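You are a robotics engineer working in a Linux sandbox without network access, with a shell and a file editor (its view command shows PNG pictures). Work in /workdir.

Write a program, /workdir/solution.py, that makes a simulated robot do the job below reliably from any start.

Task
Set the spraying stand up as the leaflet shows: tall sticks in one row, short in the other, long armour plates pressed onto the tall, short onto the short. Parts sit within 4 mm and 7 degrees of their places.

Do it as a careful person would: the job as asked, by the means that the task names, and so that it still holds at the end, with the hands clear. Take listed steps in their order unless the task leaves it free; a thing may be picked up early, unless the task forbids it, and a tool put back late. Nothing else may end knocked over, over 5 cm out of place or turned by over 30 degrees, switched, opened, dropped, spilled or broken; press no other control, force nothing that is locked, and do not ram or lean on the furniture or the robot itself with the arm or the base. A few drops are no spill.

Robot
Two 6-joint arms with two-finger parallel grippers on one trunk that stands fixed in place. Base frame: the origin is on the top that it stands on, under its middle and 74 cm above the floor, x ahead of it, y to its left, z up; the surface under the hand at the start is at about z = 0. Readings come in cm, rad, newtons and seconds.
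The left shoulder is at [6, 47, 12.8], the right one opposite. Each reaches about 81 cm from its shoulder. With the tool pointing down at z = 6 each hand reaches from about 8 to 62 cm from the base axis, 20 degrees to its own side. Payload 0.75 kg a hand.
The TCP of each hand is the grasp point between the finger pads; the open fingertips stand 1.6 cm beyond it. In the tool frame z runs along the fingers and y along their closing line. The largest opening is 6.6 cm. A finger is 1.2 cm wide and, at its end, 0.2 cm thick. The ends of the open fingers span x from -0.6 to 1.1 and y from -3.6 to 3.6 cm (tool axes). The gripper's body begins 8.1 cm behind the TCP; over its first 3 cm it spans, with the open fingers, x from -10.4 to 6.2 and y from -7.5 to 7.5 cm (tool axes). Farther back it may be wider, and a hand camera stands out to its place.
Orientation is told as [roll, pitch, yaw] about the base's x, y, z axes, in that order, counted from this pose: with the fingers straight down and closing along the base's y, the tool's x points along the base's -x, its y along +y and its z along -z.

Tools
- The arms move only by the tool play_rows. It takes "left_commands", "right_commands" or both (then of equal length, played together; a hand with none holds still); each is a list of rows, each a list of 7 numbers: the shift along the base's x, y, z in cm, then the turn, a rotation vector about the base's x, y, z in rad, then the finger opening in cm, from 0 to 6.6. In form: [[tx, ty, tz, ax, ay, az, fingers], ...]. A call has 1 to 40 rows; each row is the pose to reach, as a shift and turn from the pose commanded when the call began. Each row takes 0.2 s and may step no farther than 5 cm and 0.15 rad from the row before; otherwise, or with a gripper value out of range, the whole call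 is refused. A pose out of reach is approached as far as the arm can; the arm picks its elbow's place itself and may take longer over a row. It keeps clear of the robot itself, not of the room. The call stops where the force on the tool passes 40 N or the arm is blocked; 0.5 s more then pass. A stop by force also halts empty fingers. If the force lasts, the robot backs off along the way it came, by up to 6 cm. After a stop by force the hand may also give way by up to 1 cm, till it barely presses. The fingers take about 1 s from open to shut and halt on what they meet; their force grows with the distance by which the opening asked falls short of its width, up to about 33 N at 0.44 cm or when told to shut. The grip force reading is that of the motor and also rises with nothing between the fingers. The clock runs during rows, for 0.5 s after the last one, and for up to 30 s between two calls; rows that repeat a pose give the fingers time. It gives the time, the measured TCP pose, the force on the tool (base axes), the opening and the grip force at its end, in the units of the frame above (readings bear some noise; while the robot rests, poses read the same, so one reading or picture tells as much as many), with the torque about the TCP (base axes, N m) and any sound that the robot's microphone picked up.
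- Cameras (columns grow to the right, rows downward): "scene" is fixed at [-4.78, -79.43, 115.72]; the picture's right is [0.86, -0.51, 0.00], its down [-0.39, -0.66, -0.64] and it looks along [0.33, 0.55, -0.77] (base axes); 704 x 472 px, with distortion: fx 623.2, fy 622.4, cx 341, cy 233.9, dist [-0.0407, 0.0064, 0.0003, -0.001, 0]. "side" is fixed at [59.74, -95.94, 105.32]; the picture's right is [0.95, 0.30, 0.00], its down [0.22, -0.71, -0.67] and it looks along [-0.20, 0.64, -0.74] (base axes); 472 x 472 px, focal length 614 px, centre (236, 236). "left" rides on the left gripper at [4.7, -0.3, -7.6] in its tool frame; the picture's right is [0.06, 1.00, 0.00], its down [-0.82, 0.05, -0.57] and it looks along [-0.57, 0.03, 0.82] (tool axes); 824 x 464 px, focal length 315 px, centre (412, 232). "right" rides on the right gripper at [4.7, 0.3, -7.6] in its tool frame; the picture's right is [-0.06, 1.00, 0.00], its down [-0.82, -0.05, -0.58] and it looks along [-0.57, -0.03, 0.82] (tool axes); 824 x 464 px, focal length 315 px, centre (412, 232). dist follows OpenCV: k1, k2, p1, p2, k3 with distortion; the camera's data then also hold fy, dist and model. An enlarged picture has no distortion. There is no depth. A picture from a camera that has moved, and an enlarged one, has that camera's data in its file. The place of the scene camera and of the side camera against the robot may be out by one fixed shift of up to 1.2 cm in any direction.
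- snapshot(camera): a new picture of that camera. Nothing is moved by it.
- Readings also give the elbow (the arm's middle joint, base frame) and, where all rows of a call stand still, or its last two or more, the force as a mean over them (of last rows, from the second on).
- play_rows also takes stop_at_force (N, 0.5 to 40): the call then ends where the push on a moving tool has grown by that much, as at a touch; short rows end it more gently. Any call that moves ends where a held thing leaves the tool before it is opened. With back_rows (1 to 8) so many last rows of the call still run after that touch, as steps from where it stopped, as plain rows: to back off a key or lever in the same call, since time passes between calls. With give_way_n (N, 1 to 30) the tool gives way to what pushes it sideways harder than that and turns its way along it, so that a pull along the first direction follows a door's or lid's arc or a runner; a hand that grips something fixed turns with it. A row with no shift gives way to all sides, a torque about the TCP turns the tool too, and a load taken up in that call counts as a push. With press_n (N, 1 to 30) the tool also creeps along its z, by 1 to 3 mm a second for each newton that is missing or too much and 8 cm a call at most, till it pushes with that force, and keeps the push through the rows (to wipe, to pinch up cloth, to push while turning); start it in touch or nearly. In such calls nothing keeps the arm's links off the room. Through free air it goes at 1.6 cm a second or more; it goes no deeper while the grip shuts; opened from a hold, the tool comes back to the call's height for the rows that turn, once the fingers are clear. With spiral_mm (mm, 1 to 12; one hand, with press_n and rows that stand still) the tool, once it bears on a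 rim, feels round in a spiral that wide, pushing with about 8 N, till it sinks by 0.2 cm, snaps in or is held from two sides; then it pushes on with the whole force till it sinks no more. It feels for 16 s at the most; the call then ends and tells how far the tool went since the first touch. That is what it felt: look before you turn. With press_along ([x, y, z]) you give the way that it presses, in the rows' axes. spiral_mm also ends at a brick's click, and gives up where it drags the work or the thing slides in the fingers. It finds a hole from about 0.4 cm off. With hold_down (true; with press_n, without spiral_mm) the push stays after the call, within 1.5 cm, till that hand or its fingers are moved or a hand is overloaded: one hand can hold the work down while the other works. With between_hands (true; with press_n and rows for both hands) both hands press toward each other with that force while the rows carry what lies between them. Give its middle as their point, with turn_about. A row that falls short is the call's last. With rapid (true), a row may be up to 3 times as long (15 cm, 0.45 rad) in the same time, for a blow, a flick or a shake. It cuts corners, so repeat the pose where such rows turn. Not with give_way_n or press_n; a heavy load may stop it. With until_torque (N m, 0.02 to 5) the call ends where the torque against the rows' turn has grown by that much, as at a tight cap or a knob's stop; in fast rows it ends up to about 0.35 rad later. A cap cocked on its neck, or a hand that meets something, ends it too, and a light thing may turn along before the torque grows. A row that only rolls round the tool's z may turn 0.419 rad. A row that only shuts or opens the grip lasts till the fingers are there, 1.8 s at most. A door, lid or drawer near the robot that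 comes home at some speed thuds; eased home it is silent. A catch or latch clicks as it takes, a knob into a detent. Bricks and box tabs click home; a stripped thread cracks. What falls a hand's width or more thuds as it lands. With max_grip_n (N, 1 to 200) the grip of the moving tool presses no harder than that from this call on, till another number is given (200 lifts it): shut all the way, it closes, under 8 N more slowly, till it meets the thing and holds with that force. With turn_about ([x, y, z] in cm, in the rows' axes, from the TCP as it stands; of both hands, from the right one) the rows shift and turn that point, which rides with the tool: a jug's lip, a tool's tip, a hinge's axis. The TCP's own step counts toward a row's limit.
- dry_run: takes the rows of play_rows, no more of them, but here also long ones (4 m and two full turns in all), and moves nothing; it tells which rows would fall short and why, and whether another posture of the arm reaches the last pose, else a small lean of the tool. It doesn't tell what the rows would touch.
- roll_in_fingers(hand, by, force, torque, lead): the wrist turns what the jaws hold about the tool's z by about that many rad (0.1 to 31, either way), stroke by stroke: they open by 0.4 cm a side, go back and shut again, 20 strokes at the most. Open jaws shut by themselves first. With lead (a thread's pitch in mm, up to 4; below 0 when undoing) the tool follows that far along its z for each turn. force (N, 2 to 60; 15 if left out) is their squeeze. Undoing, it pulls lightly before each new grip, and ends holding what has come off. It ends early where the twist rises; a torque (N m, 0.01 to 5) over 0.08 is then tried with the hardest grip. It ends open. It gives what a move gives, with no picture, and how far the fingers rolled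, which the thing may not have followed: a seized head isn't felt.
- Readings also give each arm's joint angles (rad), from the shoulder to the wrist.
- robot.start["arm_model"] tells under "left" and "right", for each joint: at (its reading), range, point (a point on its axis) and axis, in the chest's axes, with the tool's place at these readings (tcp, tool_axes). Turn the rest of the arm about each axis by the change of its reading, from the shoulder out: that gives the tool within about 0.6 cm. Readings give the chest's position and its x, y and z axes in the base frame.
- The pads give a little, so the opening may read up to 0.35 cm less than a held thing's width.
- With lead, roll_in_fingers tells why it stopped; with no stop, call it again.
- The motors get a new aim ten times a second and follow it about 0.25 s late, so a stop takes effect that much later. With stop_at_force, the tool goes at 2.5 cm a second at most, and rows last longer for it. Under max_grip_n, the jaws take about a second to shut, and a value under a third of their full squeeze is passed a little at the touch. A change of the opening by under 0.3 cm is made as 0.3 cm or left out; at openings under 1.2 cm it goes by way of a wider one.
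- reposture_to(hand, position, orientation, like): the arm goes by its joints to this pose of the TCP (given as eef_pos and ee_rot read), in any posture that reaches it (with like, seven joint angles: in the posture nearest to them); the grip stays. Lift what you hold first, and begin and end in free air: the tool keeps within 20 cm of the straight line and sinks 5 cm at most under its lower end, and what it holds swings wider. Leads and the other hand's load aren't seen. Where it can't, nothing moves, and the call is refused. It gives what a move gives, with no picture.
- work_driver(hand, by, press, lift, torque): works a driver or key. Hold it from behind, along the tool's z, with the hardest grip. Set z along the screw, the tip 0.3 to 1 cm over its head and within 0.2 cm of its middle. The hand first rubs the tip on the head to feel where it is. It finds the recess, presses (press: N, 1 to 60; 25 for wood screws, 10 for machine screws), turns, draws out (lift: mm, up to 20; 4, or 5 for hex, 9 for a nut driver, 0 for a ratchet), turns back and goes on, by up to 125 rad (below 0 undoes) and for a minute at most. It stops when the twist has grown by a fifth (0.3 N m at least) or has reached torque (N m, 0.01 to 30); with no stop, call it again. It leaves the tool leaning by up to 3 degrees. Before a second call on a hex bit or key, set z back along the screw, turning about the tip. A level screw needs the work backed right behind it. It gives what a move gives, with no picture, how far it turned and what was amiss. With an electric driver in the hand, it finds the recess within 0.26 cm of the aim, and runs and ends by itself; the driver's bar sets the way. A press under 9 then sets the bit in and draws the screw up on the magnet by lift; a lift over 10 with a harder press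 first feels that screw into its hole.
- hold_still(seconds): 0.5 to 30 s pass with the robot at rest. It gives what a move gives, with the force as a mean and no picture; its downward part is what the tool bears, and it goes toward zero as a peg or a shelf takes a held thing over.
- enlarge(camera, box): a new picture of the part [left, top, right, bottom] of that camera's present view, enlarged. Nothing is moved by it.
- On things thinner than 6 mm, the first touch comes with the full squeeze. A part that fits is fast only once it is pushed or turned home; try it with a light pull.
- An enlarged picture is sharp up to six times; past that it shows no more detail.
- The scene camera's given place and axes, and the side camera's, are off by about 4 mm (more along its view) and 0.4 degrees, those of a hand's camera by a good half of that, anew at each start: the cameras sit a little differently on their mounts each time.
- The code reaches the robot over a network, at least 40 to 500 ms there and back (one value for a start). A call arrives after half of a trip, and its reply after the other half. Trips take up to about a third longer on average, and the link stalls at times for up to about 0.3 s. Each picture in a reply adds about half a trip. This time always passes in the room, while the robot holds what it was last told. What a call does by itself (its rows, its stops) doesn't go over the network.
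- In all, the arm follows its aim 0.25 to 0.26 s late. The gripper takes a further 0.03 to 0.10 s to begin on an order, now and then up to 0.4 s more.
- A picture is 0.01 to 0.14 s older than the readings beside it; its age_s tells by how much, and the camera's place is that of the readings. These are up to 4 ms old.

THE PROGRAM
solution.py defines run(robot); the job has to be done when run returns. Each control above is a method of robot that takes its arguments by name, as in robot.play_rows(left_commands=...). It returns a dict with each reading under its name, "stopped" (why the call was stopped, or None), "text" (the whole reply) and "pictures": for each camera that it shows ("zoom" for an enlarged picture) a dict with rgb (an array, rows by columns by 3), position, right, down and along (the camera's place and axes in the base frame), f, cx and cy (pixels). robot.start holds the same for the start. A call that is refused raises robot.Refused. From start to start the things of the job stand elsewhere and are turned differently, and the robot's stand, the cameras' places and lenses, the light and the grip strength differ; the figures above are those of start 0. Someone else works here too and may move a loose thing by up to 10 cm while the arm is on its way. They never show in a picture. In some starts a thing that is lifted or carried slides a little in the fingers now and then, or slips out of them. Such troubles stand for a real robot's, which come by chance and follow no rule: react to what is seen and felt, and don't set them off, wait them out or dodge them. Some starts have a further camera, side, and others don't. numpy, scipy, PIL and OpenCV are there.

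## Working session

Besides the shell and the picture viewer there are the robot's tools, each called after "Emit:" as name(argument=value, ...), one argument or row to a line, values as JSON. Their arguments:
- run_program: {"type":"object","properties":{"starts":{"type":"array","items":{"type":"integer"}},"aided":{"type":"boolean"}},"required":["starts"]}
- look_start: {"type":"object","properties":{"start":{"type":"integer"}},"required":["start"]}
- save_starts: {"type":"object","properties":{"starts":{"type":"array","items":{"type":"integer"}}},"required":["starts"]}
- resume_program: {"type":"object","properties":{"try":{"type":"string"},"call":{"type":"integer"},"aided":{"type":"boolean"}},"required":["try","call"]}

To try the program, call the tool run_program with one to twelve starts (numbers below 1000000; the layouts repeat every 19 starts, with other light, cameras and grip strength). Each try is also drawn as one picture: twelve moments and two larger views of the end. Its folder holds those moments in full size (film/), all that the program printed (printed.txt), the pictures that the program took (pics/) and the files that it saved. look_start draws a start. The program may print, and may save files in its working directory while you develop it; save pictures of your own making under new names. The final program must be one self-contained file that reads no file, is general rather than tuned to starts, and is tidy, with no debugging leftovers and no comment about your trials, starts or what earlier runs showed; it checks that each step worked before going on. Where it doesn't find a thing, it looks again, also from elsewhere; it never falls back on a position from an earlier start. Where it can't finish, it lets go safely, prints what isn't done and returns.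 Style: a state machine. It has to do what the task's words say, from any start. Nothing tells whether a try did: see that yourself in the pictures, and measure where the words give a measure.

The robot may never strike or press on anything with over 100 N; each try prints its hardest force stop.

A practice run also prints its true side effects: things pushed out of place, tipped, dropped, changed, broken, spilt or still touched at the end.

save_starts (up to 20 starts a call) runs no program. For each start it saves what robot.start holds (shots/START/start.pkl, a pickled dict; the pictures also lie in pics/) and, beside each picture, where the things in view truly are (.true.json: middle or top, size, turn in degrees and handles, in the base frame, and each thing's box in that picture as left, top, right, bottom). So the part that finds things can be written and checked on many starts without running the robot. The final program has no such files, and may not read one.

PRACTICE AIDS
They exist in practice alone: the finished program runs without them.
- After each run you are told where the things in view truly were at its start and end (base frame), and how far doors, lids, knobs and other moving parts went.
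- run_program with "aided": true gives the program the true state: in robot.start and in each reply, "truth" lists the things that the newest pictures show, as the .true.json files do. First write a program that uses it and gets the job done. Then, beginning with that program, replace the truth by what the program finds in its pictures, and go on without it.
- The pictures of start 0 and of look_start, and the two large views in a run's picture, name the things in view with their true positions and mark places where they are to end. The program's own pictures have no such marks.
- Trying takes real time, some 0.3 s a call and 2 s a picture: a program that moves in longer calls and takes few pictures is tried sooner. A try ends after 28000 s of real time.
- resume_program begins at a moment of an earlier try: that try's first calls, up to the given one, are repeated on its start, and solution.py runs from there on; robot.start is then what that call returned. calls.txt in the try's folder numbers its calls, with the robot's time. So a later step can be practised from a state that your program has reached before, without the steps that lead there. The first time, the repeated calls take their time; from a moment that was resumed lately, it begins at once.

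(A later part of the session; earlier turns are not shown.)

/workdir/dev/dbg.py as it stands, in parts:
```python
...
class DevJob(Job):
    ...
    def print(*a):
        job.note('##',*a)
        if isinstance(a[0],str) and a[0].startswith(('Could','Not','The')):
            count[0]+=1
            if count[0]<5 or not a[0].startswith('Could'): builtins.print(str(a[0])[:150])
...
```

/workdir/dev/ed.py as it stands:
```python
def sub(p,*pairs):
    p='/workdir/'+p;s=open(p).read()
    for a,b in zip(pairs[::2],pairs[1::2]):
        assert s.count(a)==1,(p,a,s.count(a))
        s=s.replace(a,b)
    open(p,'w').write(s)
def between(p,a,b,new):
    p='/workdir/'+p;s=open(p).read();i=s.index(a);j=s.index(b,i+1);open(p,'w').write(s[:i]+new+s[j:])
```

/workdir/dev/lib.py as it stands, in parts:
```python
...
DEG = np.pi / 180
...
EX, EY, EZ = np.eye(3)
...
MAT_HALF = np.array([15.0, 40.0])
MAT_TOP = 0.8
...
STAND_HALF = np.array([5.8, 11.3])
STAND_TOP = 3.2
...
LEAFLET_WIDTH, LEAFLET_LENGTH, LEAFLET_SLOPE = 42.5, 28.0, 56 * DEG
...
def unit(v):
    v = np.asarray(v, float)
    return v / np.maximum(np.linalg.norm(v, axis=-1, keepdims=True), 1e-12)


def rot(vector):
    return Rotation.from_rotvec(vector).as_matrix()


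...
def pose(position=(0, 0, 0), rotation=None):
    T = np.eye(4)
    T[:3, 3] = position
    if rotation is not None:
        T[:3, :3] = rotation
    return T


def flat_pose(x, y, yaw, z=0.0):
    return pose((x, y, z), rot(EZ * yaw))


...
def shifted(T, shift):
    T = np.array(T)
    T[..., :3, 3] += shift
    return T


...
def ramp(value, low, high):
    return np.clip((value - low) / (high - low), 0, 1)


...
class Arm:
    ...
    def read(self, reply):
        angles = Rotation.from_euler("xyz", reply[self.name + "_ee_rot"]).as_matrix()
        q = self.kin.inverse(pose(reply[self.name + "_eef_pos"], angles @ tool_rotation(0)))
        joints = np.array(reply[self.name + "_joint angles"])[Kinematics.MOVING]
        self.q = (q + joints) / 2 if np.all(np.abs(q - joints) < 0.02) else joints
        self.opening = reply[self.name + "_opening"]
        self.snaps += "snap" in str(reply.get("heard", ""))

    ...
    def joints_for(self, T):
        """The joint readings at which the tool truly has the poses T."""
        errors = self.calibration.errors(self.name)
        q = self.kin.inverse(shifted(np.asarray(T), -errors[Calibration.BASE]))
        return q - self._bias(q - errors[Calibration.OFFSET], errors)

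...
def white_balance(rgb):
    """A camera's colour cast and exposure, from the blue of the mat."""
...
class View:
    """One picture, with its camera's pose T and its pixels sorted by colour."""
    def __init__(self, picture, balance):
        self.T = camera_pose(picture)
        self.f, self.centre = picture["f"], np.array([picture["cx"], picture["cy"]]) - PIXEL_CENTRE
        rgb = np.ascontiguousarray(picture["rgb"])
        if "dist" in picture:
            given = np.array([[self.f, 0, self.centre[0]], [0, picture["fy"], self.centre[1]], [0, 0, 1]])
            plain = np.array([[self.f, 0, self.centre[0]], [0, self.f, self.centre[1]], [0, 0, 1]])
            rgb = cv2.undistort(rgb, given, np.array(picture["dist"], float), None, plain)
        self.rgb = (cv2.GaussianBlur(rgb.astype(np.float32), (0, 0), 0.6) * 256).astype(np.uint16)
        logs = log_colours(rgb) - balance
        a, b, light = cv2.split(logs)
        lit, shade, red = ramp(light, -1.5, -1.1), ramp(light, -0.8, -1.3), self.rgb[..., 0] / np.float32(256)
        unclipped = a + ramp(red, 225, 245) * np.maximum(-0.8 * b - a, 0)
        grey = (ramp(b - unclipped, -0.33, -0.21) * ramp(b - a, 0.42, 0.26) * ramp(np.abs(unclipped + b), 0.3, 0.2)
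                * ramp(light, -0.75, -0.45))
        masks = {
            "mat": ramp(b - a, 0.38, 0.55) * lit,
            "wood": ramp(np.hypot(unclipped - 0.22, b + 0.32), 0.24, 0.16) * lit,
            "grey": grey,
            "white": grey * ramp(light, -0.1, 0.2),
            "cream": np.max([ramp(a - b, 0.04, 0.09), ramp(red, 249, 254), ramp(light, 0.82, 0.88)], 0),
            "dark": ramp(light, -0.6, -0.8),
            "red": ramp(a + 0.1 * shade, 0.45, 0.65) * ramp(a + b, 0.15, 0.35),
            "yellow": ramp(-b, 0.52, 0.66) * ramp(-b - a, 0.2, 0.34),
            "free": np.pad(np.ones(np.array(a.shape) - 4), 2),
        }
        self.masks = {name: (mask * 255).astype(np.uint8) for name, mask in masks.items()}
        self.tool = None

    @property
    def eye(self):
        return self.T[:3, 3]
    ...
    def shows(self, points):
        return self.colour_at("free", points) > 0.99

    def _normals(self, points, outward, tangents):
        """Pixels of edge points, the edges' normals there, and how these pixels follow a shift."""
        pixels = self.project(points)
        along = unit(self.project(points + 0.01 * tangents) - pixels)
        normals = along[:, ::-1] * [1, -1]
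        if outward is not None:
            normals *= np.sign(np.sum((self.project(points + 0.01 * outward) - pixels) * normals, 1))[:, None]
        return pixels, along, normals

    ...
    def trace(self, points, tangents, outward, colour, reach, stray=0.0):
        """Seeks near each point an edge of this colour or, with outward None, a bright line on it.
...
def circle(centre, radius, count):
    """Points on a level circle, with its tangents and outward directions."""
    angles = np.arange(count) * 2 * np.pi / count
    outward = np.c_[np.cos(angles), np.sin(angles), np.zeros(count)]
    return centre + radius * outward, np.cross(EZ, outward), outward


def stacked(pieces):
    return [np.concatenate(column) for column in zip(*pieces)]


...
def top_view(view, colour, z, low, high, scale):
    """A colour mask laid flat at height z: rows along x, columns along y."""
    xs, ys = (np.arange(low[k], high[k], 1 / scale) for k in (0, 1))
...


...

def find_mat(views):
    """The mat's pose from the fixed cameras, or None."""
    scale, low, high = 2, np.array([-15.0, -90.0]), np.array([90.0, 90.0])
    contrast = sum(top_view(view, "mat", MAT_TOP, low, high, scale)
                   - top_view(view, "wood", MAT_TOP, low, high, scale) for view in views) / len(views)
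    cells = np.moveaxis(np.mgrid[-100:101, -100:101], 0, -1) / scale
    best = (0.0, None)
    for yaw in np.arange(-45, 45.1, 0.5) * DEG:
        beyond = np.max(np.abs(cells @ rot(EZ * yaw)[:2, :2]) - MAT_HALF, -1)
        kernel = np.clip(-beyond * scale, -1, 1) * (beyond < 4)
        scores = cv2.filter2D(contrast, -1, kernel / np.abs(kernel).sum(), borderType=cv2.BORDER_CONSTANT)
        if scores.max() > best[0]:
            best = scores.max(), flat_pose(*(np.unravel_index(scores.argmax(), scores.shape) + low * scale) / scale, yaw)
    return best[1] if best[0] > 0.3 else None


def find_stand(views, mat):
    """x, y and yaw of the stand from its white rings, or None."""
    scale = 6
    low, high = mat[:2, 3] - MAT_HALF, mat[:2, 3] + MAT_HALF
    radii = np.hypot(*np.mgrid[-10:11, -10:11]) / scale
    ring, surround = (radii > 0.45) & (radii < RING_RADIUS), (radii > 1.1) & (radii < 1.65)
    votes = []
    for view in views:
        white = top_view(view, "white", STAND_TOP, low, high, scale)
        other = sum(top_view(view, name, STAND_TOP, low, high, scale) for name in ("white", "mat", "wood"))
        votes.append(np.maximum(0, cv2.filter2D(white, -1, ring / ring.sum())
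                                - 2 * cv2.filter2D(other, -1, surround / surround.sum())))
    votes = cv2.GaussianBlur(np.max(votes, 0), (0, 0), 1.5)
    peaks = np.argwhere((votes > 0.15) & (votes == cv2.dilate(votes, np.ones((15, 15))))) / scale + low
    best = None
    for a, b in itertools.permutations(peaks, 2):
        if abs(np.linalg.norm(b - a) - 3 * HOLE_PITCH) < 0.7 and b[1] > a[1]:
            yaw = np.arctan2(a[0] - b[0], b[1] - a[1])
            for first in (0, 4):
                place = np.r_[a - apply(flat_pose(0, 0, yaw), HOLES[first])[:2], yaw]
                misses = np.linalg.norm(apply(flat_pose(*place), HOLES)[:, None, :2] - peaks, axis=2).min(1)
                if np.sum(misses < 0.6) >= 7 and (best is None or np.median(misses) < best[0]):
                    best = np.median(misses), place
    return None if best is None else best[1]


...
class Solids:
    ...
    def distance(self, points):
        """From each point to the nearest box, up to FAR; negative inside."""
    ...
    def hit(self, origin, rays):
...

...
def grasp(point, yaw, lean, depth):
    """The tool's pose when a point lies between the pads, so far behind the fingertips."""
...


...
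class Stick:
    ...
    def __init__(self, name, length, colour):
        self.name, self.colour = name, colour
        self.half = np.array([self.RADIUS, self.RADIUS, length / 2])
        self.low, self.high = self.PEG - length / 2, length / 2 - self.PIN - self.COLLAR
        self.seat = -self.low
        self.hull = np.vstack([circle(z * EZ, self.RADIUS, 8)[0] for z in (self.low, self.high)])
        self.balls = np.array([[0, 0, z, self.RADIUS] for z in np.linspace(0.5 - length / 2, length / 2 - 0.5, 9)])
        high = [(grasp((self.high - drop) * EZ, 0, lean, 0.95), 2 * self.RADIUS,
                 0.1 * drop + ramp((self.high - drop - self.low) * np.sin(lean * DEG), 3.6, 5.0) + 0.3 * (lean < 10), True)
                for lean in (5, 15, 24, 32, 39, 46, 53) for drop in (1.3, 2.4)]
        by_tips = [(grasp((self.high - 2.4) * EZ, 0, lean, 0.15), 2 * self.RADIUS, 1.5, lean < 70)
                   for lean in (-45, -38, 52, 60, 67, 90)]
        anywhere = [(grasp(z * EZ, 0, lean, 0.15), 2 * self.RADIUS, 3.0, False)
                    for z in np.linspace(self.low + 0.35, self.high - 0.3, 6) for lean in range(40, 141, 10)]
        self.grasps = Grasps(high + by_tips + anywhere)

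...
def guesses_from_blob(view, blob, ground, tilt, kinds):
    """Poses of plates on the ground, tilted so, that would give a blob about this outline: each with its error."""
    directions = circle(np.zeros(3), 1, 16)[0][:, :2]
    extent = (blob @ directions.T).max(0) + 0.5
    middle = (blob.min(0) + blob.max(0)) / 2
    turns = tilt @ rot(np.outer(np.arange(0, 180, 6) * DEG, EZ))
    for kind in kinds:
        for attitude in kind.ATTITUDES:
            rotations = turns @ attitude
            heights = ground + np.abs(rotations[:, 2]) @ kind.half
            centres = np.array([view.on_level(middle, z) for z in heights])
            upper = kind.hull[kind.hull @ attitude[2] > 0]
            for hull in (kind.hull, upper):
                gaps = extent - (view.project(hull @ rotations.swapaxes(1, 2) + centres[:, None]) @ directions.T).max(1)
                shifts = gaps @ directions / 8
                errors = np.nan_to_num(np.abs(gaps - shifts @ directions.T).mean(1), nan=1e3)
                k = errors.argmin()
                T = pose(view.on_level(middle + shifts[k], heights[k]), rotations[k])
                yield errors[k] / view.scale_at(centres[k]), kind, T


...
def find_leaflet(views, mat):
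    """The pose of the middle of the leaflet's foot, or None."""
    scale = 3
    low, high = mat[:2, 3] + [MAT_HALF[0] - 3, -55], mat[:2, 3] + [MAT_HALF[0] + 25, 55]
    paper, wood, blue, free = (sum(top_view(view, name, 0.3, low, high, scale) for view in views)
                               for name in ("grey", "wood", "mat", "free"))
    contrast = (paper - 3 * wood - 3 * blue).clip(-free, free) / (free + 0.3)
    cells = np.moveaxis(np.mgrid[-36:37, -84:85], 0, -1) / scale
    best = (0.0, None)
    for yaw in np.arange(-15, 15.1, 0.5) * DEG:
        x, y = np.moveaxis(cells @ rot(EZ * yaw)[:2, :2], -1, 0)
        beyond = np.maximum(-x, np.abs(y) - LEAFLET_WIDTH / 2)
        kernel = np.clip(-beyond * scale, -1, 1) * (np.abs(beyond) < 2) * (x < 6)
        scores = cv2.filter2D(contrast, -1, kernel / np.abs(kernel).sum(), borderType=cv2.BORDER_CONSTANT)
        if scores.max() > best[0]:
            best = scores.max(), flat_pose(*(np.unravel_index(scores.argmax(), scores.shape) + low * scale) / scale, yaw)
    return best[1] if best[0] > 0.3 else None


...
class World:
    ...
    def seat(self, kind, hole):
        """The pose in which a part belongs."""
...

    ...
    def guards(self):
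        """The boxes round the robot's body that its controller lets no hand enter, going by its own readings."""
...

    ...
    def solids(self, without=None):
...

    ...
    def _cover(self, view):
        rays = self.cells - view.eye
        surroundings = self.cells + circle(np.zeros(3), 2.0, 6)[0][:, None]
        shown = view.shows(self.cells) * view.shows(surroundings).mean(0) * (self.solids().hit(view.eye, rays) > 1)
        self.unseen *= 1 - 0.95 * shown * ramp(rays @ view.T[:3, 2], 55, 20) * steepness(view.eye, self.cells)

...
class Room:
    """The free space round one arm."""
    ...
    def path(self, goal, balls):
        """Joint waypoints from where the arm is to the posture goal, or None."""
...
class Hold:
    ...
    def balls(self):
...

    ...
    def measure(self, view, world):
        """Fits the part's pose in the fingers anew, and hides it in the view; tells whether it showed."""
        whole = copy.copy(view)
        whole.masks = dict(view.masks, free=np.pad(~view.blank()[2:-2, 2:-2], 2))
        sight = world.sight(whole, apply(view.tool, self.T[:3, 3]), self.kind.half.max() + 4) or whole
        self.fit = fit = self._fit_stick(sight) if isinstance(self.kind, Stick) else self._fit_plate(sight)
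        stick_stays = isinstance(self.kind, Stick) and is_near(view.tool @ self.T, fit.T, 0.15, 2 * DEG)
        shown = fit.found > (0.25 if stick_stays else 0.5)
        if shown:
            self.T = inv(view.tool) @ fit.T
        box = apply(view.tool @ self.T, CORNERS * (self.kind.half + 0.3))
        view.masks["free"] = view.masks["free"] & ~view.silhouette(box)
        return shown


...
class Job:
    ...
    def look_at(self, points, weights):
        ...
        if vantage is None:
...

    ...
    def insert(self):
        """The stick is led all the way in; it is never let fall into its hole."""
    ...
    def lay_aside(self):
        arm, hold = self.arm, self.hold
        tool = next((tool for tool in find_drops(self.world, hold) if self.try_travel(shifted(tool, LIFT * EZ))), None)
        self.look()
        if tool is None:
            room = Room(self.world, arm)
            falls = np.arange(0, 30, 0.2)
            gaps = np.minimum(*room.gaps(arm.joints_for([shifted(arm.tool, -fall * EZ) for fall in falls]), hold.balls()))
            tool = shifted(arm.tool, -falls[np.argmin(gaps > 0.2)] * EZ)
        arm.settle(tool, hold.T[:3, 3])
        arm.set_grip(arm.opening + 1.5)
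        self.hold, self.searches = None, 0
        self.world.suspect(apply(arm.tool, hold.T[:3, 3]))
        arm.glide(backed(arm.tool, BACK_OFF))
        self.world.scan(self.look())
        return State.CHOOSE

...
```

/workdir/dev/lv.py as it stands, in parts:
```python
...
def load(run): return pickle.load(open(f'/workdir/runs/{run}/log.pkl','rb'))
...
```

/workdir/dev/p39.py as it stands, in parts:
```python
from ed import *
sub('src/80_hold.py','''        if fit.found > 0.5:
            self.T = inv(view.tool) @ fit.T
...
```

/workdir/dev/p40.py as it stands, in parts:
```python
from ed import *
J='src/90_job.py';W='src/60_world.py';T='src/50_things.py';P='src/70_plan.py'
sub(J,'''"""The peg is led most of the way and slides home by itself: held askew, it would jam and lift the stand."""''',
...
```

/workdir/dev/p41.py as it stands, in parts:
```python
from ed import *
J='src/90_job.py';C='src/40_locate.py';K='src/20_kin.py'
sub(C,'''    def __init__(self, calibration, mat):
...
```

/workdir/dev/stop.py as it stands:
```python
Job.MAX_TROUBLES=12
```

```bash
cd /workdir/dev; python3 - <<'EOF'
from ed import *
sub('src/60_world.py','''        surroundings = self.cells + circle(np.zeros(3), 2.0, 6)[0][:, None]
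        shown = view.shows(self.cells) * view.shows(surroundings).mean(0) * (self.solids().hit(view.eye, rays) > 1)
''','''        around = view.shows(self.cells + circle(np.zeros(3), 2.0, 6)[0][:, None]).mean(0)
        shown = around ** 2 * view.shows(self.cells) * (self.solids().hit(view.eye, rays) > 1)
''')
EOF
./build.sh dev/dbg.py dev/stop.py
cat > r1.py <<'EOF'
from lib import *
import pickle
for s in range(0,19,2):
    st=pickle.load(open(f'../shots/{s}/start.pkl','rb'));P=st['pictures']
    out=[]
    for cams in (('scene','side'),('left','right')):
        v=[View(P[n],white_balance(P[n]['rgb'])) for n in cams if n in P and white_balance(P[n]['rgb']) is not None]
        m=find_mat(v)
        out.append(None if m is None else np.round([m[0,3],m[1,3],np.degrees(np.arctan2(m[1,0],m[0,0]))],1))
    print(s,out)
EOF
python3 r1.py
cat > r2.py <<'EOF'
import pickle,re,glob,collections,sys
import numpy as np
for d in sorted(glob.glob('../runs/0[23][0-9]_start*')):
    if d[8:11] not in ('028','029','030'): continue
    try: calls=pickle.load(open(d+'/calls.pkl','rb'))
    except Exception: continue
    out=[]
    for line in open(d+'/trace.txt'):
        m=re.match(r'PRESS>(\w+) call (\d+)-(\d+)',line)
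        if m:
            a,b=int(m[2]),int(m[3])
            k=[i for i in range(a,b) if 'snap' in str(calls[i][2].get('heard',''))]
            n3=[i for i in range(a,b) if calls[i][0]=='play_rows' and [len(v) for v in calls[i][1].values()]==[3] and (lambda r:r[1]==r[2] and np.allclose(np.array(r[0][:3])*2,r[1][:3],atol=0.05))(list(calls[i][1].values())[0])]
            out.append((sum(i<=k[0] for i in n3)) if k else 'x'+m[1][:3])
    print(d[8:],out, 'THUMB' in open(d+'/trace.txt').read())
EOF
python3 r2.py
```

```text
0 [array([36., -9.,  0.]), None]
2 [array([34.5, -4.5,  0.5]), None]
4 [array([35.5, -4. ,  0. ]), None]
6 [array([30.5, -0.5, -0.5]), None]
8 [array([34.5, -5. ,  0.5]), None]
10 [array([35. , -0.5,  0. ]), None]
12 [array([31. ,  0.5,  0. ]), None]
14 [array([35.5, -0.5,  0. ]), None]
16 [array([35.5, -4.5,  0. ]), array([36. , -4.5,  2. ])]
18 [array([36. ,  0. , -0.5]), array([37.5,  1.5, -3.5])]
028_start52 [9, 3, 5, 2, 6] False
028_start53 [9, 3, 2, 9, 9, 4, 4, 5] False
028_start54 [8, 1, 6, 4] False
028_start55 [7, 7, 3, 2, 3, 3, 7, 2] False
028_start56 ['xREL', 4, 1, 6, 8, 2, 5, 3] True
028_start57 [7, 8, 2, 8, 1, 4, 2, 5] False
028_start58 [3, 9, 3, 9, 6, 4, 4, 5] False
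028_start59 ['xREL', 7, 9, 6, 3, 5, 'xREC', 4, 9] True
028_start60 [8, 1, 8, 5, 5, 3, 8, 5] False
028_start61 [3, 4, 6, 8, 5, 5, 5, 7] False
028_start62 [7, 6, 4, 3, 5, 5, 4, 2] False
028_start63 [6, 2, 3, 7, 4, 3, 4, 4] False
029_start64 [3, 6, 5, 4, 8] False
029_start65 [4, 5, 6, 5, 6, 2, 'xREC', 1, 6] False
029_start66 [] False
029_start67 [8, 5, 6, 4, 2, 'xREC', 'xREL'] False
029_start68 [8, 8, 7, 8, 4, 6, 4, 'xREC', 'xREC'] False
029_start69 [7, 2, 7, 6, 4, 5, 8, 8] False
029_start70 ['xREL', 'xREC', 'xREL', 3, 4] True
029_start71 [9, 4, 6, 4, 9, 7, 8, 4] False
029_start72 ['xREL', 'xREC', 'xREC', 5] True
029_start73 [7, 5, 'xREC', 'xREC'] False
029_start74 [] False
029_start75 [3, 4, 4, 8] False
030_start76 [2, 5, 5, 6, 4, 3, 3, 4] False
030_start77 [2, 4, 4, 4, 2, 9, 3, 4] False
030_start78 [7, 4, 4, 4, 9, 4, 3, 7] False
030_start79 [8, 2, 6, 7, 2, 7, 4] False
030_start80 [6, 5, 6, 3, 9, 7, 4, 7] False
030_start81 [2, 'xREL', 4, 4, 5, 3, 5, 6] True
030_start82 [2, 'xREC', 'xREC', 4, 4, 6, 'xREL', 5, 3, 4] True
030_start83 [6, 4, 7, 7, 7, 5, 3, 5] False
030_start84 [3, 7, 6, 'xREL', 4, 4, 'xREC', 3, 3] True
030_start85 [] False
030_start86 [8, 4, 9, 3, 'xREL', 4, 6, 5] True
030_start87 [9, 7, 5, 'xREL', 4, 5, 5, 2] True
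```

```bash
cd /workdir/runs; for d in 028_start56 028_start59 030_start81 030_start82 030_start84 030_start86 030_start87; do echo $d; grep -A3 -B0 '^THUMB' $d/trace.txt | grep -v CHOOSE.APPROACH | cut -c1-160; done
```

```text
028_start56
THUMB>CHECK call 189-204 look 55 t 360.8 cpu 0.3 
CHECK>CHOOSE call 204-205 look 56 t None cpu 1.7 [-0.04 -0.02  0.03  0.05  0.59 -1.23]True
APPROACH>GRIP call 205-208 look 57 t None cpu 0.9 
028_start59
THUMB>CHECK call 178-193 look 53 t 330.8 cpu 0.3 
CHECK>CHOOSE call 193-194 look 54 t None cpu 0.2 [-0.13 -0.03 -0.11  0.41 -1.35 -0.35]True
APPROACH>GRIP call 194-198 look 55 t None cpu 1.3 
030_start81
THUMB>CHECK call 220-237 look 58 t 389.5 cpu 0.2 
CHECK>CHOOSE call 237-238 look 59 t None cpu 0.2 [-0.01 -0.05  0.03  0.35  0.69 -0.63]True
APPROACH>GRIP call 238-241 look 60 t None cpu 2.9 
030_start82
THUMB>CHECK call 548-563 look 132 t 891.8 cpu 0.2 
CHECK>CHOOSE call 563-564 look 133 t None cpu 0.6 [-0.05  0.02 -0.14 -0.01 -1.16 -1.64]True
APPROACH>GRIP call 564-567 look 134 t None cpu 1.5 
030_start84
THUMB>CHECK call 349-366 look 80 t 602.7 cpu 0.2 
CHECK>CHOOSE call 366-367 look 81 t None cpu 0.2 [-0.03 -0.   -0.    0.18  0.09 -0.49]True
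APPROACH>GRIP call 367-369 look 82 t None cpu 0.4 
030_start86
THUMB>CHECK call 491-508 look 118 t 788.6 cpu 0.2 
CHECK>CHOOSE call 508-509 look 119 t None cpu 1.3 [-0.07  0.   -0.2  -0.1  -1.73 -1.1 ]True
APPROACH>GRIP call 509-512 look 120 t None cpu 1.0 
030_start87
THUMB>CHECK call 322-339 look 76 t 614.3 cpu 0.2 
CHECK>CHOOSE call 339-340 look 77 t None cpu 0.4 [-0.08 -0.05 -0.12  0.26 -1.4  -0.04]True
APPROACH>GRIP call 340-343 look 78 t None cpu 0.2 
```

```bash
cd /workdir/dev; cat > r1.py <<'EOF'
from lib import *
import pickle
for s in range(0,19,1):
    st=pickle.load(open(f'../shots/{s}/start.pkl','rb'));P=st['pictures']
    out=[]
    for cams in (('scene','side'),('left','right')):
        v=[View(P[n],white_balance(P[n]['rgb'])) for n in cams if n in P and white_balance(P[n]['rgb']) is not None]
        m=find_mat(v)
        out.append(None if m is None else np.round([m[0,3],m[1,3],np.degrees(np.arctan2(m[1,0],m[0,0]))],1).tolist())
    print(s,len(P),out)
EOF
python3 r1.py > /tmp/a.txt
python3 - <<'EOF'
from ed import *
sub('src/40_locate.py','''    """The mat's pose from the fixed cameras, or None."""''','''    """The mat's pose, or None."""''',
'''    contrast = sum(top_view(view, "mat", MAT_TOP, low, high, scale)
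                   - top_view(view, "wood", MAT_TOP, low, high, scale) for view in views) / len(views)
''','''    blue, wood, free = (sum(top_view(view, name, MAT_TOP, low, high, scale) for view in views)
                        for name in ("mat", "wood", "free"))
    contrast = (blue - wood) / np.maximum(free, 1)
''')
EOF
./build.sh dev/dbg.py dev/stop.py; python3 r1.py > /tmp/b.txt; paste /tmp/a.txt /tmp/b.txt
```

```text
0 4 [[36.0, -9.0, 0.0], None]	0 4 [[36.0, -9.0, 0.0], [36.5, -10.5, -4.0]]
1 4 [[35.5, -4.0, 0.0], None]	1 4 [[35.5, -4.0, 0.0], [35.0, -6.0, 0.0]]
2 4 [[34.5, -4.5, 0.5], None]	2 4 [[34.5, -4.5, 0.5], [36.5, -5.0, 3.0]]
3 4 [[35.5, 0.5, 0.5], None]	3 4 [[35.5, 0.5, 0.5], [36.0, -1.0, 0.0]]
4 4 [[35.5, -4.0, 0.0], None]	4 4 [[35.5, -4.0, 0.0], [35.5, -3.0, -3.5]]
5 4 [[31.0, 0.0, -0.5], None]	5 4 [[31.0, 0.0, -0.5], [31.0, 0.0, 4.5]]
6 4 [[30.5, -0.5, -0.5], None]	6 4 [[30.5, -0.5, -0.5], [32.0, -0.5, -2.0]]
7 4 [[34.5, 0.5, 0.0], None]	7 4 [[34.5, 0.5, 0.0], [35.5, 1.0, -4.0]]
8 4 [[34.5, -5.0, 0.5], None]	8 4 [[34.5, -5.0, 1.0], [26.5, -4.0, 0.0]]
9 4 [[31.0, 0.5, 0.0], None]	9 4 [[31.0, 0.5, 0.0], [31.0, 2.0, 0.0]]
10 4 [[35.0, -0.5, 0.0], None]	10 4 [[35.0, -0.5, 0.0], [34.5, 1.5, 0.0]]
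11 4 [[35.0, -0.5, -0.5], None]	11 4 [[35.0, -0.5, -0.5], [35.5, -1.0, 0.0]]
12 4 [[31.0, 0.5, 0.0], None]	12 4 [[31.0, 0.5, -0.5], None]
13 4 [[30.5, 0.5, 0.0], None]	13 4 [[30.5, 0.5, 0.0], None]
14 4 [[35.5, -0.5, 0.0], None]	14 4 [[35.5, -0.5, 0.0], [35.0, 0.5, -3.0]]
15 4 [[36.0, -4.0, 0.0], None]	15 4 [[36.0, -4.0, 0.0], [35.5, -3.5, 0.0]]
16 4 [[35.5, -4.5, 0.0], [36.0, -4.5, 2.0]]	16 4 [[35.5, -4.5, 0.0], [36.0, -4.5, 2.0]]
17 4 [[35.5, -9.5, 0.0], None]	17 4 [[35.5, -9.5, 0.0], [34.5, -7.5, -4.0]]
18 4 [[36.0, 0.0, -0.5], [37.5, 1.5, -3.5]]	18 4 [[36.0, -0.5, -0.5], [37.5, 1.5, -3.5]]
```

```bash
cd /workdir/dev; sed -i "s/for cams in (('scene','side'),('left','right'))/for cams in (('scene','side'),('scene',))/" r1.py; python3 r1.py; awk 'length>120 {print FILENAME":"FNR": "$0}' ../src/*.py; python3 -m pyflakes lib.py 2>&1 | head
```

```text
0 4 [[36.0, -9.0, 0.0], [36.0, -8.5, 0.0]]
1 4 [[35.5, -4.0, 0.0], [35.5, -3.5, 0.0]]
2 4 [[34.5, -4.5, 0.5], [34.0, -4.5, 0.0]]
3 4 [[35.5, 0.5, 0.5], [36.0, 0.0, 0.0]]
4 4 [[35.5, -4.0, 0.0], [35.5, -4.5, 0.0]]
5 4 [[31.0, 0.0, -0.5], [31.5, -0.5, -1.0]]
6 4 [[30.5, -0.5, -0.5], [30.5, -0.5, -0.5]]
7 4 [[34.5, 0.5, 0.0], [34.5, 0.5, 0.0]]
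8 4 [[34.5, -5.0, 1.0], [34.0, -5.0, 0.5]]
9 4 [[31.0, 0.5, 0.0], [31.0, 0.5, 0.0]]
10 4 [[35.0, -0.5, 0.0], [35.0, -0.5, 0.0]]
11 4 [[35.0, -0.5, -0.5], [36.0, -1.0, -0.5]]
12 4 [[31.0, 0.5, -0.5], [31.0, 0.5, 0.0]]
13 4 [[30.5, 0.5, 0.0], [31.0, 1.5, -0.5]]
14 4 [[35.5, -0.5, 0.0], [35.5, 0.0, 0.0]]
15 4 [[36.0, -4.0, 0.0], [36.0, -4.0, 0.0]]
16 4 [[35.5, -4.5, 0.0], [36.0, -3.0, -0.5]]
17 4 [[35.5, -9.5, 0.0], [35.5, -9.0, 0.0]]
18 4 [[36.0, -0.5, -0.5], [36.0, -1.0, 0.5]]
../src/40_locate.py:49:             best = scores.max(), flat_pose(*(np.unravel_index(scores.argmax(), scores.shape) + low * scale) / scale, yaw)
../src/50_things.py:68:                  0.1 * drop + ramp((self.high - drop - self.low) * np.sin(lean * DEG), 3.6, 5.0) + 0.3 * (lean < 10), True)
../src/50_things.py:188:         flatwise = [(pose(rotation=rot(EX * side * DEG)) @ grasp(np.zeros(3), 0, lean, depth), 2 * z, 1.4 - 2 * depth, False)
../src/50_things.py:205:             pieces.append((points, tangents, np.tile(unit(outward), (len(points), 1)), *np.tile(flags, (len(points), 1)).T))
../src/50_things.py:419:             best = scores.max(), flat_pose(*(np.unravel_index(scores.argmax(), scores.shape) + low * scale) / scale, yaw)
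../src/60_world.py:27:         boxes = [(pose((40, 0, -5)), (200, 200, 5)), (self.mat, (*MAT_HALF, MAT_TOP)), (stand, (*STAND_HALF, STAND_TOP))]
../src/60_world.py:182:         return gaps.min() > -0.35 and len(feet) > 0 and (feet @ circle(np.zeros(3), 1, 8)[0][:, :2].T).max(0).min() > -0.3
../src/70_plan.py:33:         own = np.minimum((own - balls[jutting, 3] - 2.5).min(-1), (self.guards.distance(as_read) - balls[:, 3]).min(-1) + 0.7)
../src/90_job.py:389:             gaps = np.minimum(*room.gaps(arm.joints_for([shifted(arm.tool, -fall * EZ) for fall in falls]), hold.balls()))
../src/90_job.py:460:         view = self.look_at(np.array([world.seat(*mount)[:3, 3] + 0.8 * EZ for mount in waiting]), np.ones(len(waiting)))
python3.13: No module named pyflakes
```

```bash
cd /workdir/dev; cat > /tmp/ed2.py <<'EOF'
import sys; sys.path.insert(0,'/workdir/dev')
from ed import *
between('src/40_locate.py','def find_mat(views):','def find_stand','''def match_shape(contrast, low, scale, reach, yaws, shape):
    """The flat pose at which a shape, given as weights by x and y, best matches a top view; None if it is poor."""
    cells = np.moveaxis(np.mgrid[-reach[0] * scale:reach[0] * scale + 1, -reach[1] * scale:reach[1] * scale + 1], 0, -1)
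    best = (0.3, None)
    for yaw in yaws:
        kernel = shape(*np.moveaxis(cells / scale @ rot(EZ * yaw)[:2, :2], -1, 0))
        scores = cv2.filter2D(contrast, -1, kernel / np.abs(kernel).sum(), borderType=cv2.BORDER_CONSTANT)
        if scores.max() > best[0]:
            cell = np.array(np.unravel_index(scores.argmax(), scores.shape))
            best = scores.max(), flat_pose(*low + cell / scale, yaw)
    return best[1]


def find_mat(views):
    """The mat's pose, or None."""
    scale, low, high = 2, np.array([-15.0, -90.0]), np.array([90.0, 90.0])
    blue, wood, free = (sum(top_view(view, name, MAT_TOP, low, high, scale) for view in views)
                        for name in ("mat", "wood", "free"))

    def shape(x, y):
        beyond = np.maximum(np.abs(x) - MAT_HALF[0], np.abs(y) - MAT_HALF[1])
        return np.clip(-beyond * scale, -1, 1) * (beyond < 4)

    contrast = (blue - wood) / np.maximum(free, 1)
    return match_shape(contrast, low, scale, (50, 50), np.arange(-45, 45.1, 0.5) * DEG, shape)


''')
s=open('/workdir/src/50_things.py').read()
i=s.index('    contrast = (paper - 3 * wood')
s=s[:i]+'''
    def shape(x, y):
        beyond = np.maximum(-x, np.abs(y) - LEAFLET_WIDTH / 2)
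        return np.clip(-beyond * scale, -1, 1) * (np.abs(beyond) < 2) * (x < 6)

    contrast = (paper - 3 * wood - 3 * blue).clip(-free, free) / (free + 0.3)
    return match_shape(contrast, low, scale, (12, 28), np.arange(-15, 15.1, 0.5) * DEG, shape)


'''
open('/workdir/src/50_things.py','w').write(s)
sub('src/50_things.py',
'''        high = [(grasp((self.high - drop) * EZ, 0, lean, 0.95), 2 * self.RADIUS,
                 0.1 * drop + ramp((self.high - drop - self.low) * np.sin(lean * DEG), 3.6, 5.0) + 0.3 * (lean < 10), True)
                for lean in (5, 15, 24, 32, 39, 46, 53) for drop in (1.3, 2.4)]
        by_tips = [(grasp((self.high - 2.4) * EZ, 0, lean, 0.15), 2 * self.RADIUS, 1.5, lean < 70)
                   for lean in (-45, -38, 52, 60, 67, 90)]
        anywhere = [(grasp(z * EZ, 0, lean, 0.15), 2 * self.RADIUS, 3.0, False)
''','''        width, body = 2 * self.RADIUS, self.high - self.low
        high = [(grasp((self.high - drop) * EZ, 0, lean, 0.95), width,
                 0.1 * drop + ramp((body - drop) * np.sin(lean * DEG), 3.6, 5.0) + 0.3 * (lean < 10), True)
                for lean in (5, 15, 24, 32, 39, 46, 53) for drop in (1.3, 2.4)]
        by_tips = [(grasp((self.high - 2.4) * EZ, 0, lean, 0.15), width, 1.5, lean < 70)
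                   for lean in (-45, -38, 52, 60, 67, 90)]
        anywhere = [(grasp(z * EZ, 0, lean, 0.15), width, 3.0, False)
''',
'''        flatwise = [(pose(rotation=rot(EX * side * DEG)) @ grasp(np.zeros(3), 0, lean, depth), 2 * z, 1.4 - 2 * depth, False)
                    for side in (-90, 90) for lean in leans[np.abs(leans) < 61] for depth in depths[:3:2]]
''','''        flatwise = [(pose(rotation=side) @ grasp(np.zeros(3), 0, lean, depth), 2 * z, 1.4 - 2 * depth, False)
                    for side in self.ATTITUDES[2:0:-1] for lean in leans[np.abs(leans) < 61] for depth in depths[:3:2]]
''',
'''            pieces.append((points, tangents, np.tile(unit(outward), (len(points), 1)), *np.tile(flags, (len(points), 1)).T))
''','''            each = (len(points), 1)
            pieces.append((points, tangents, np.tile(unit(outward), each), *np.tile(flags, each).T))
''')
sub('src/60_world.py',
'''        boxes = [(pose((40, 0, -5)), (200, 200, 5)), (self.mat, (*MAT_HALF, MAT_TOP)), (stand, (*STAND_HALF, STAND_TOP))]
''','''        table = pose((40, 0, -5)), (200, 200, 5)
        boxes = [table, (self.mat, (*MAT_HALF, MAT_TOP)), (stand, (*STAND_HALF, STAND_TOP))]
''',
'''        return gaps.min() > -0.35 and len(feet) > 0 and (feet @ circle(np.zeros(3), 1, 8)[0][:, :2].T).max(0).min() > -0.3
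''','''        return gaps.min() > -0.35 and len(feet) > 0 and (feet @ compass(8).T).max(0).min() > -0.3
''')
sub('src/50_things.py','''    directions = circle(np.zeros(3), 1, 16)[0][:, :2]''','''    directions = compass(16)''')
sub('src/30_view.py','''def stacked(pieces):''','''def compass(count):
    """Evenly spread directions in a plane."""
    return circle(np.zeros(3), 1, count)[0][:, :2]


def stacked(pieces):''',
'''        self.tool = None

    @property
    def eye''','''        self.tool, self.marks = None, 0

    @property
    def eye''',
'''"""Pixels of edge points, the edges' normals there, and how these pixels follow a shift."""''','''"""Pixels of edge points, and the edges' directions and normals there."""''')
sub('src/70_plan.py',
'''        own = np.minimum((own - balls[jutting, 3] - 2.5).min(-1), (self.guards.distance(as_read) - balls[:, 3]).min(-1) + 0.7)
''','''        own = np.minimum((own - balls[jutting, 3] - 2.5).min(-1),
                         (self.guards.distance(as_read) - balls[:, 3]).min(-1) + 0.7)
''')
sub('src/90_job.py',
'''            room = Room(self.world, arm)
            falls = np.arange(0, 30, 0.2)
            gaps = np.minimum(*room.gaps(arm.joints_for([shifted(arm.tool, -fall * EZ) for fall in falls]), hold.balls()))
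            tool = shifted(arm.tool, -falls[np.argmin(gaps > 0.2)] * EZ)
''','''            below = [shifted(arm.tool, -depth * EZ) for depth in np.arange(0, 30, 0.2)]
            gaps = np.minimum(*Room(self.world, arm).gaps(arm.joints_for(below), hold.balls()))
            tool = below[np.argmin(gaps > 0.2)]
''',
'''        view = self.look_at(np.array([world.seat(*mount)[:3, 3] + 0.8 * EZ for mount in waiting]), np.ones(len(waiting)))
''','''        tops = np.array([world.seat(*mount)[:3, 3] + 0.8 * EZ for mount in waiting])
        view = self.look_at(tops, np.ones(len(tops)))
''')
sub('src/80_hold.py','self.fit = fit = self._fit_stick','fit = self._fit_stick')
EOF
python3 /tmp/ed2.py; for f in ../src/*.py; do python3 - "$f" <<'EOF'
import sys
p=sys.argv[1];s=open(p).read().rstrip('\n')+'\n'
if not p.endswith('90_job.py'): s+='\n\n'
open(p,'w').write(s)
EOF
done; ./build.sh; python3 r1.py | head -4; awk 'length>120 {print FILENAME":"FNR": "$0}' ../src/*.py
cat > unused.py <<'EOF'
import ast,collections,re
src=open('/workdir/dev/lib.py').read();t=ast.parse(src)
words=collections.Counter(re.findall(r'\w+',src))
for n in ast.walk(t):
    if isinstance(n,(ast.FunctionDef,ast.ClassDef)) and words[n.name]<2: print('def',n.name)
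    if isinstance(n,ast.Attribute) and isinstance(n.ctx,ast.Store) and words[n.attr]<2: print('attr',n.attr)
    if isinstance(n,ast.Name) and isinstance(n.ctx,ast.Store) and words[n.id]<2: print('name',n.id)
    if isinstance(n,ast.FunctionDef):
        st={m.id for m in ast.walk(n) if isinstance(m,ast.Name) and isinstance(m.ctx,ast.Store)}|{a.arg for a in n.args.args}
        ld={m.id for m in ast.walk(n) if isinstance(m,ast.Name) and isinstance(m.ctx,ast.Load)}
        u=st-ld-{'_','self'}
        if u: print(n.name,u)
EOF
python3 unused.py
```

```text
0 4 [[36.0, -9.0, 0.0], [36.0, -8.5, 0.0]]
1 4 [[35.5, -4.0, 0.0], [35.5, -3.5, 0.0]]
2 4 [[34.5, -4.5, 0.5], [34.0, -4.5, 0.0]]
3 4 [[35.5, 0.5, 0.5], [36.0, 0.0, 0.0]]
oddness {'T'}
end_on {'eye', 'T'}
def orient
def choose
def approach
def carry
def align
def set_down
def lay_aside
def release
def thumb
def inspect
def recover
def finish
```

```bash
cd /workdir/dev; python3 - <<'EOF'
from ed import *
sub('src/50_things.py','self.ATTITUDES[2:0:-1]','self.ATTITUDES[1:3]')
EOF
./build.sh dev/dbg.py dev/stop.py; cd ..; rm -rf src_031; cp -r src src_031
```

```text
(no output)
```

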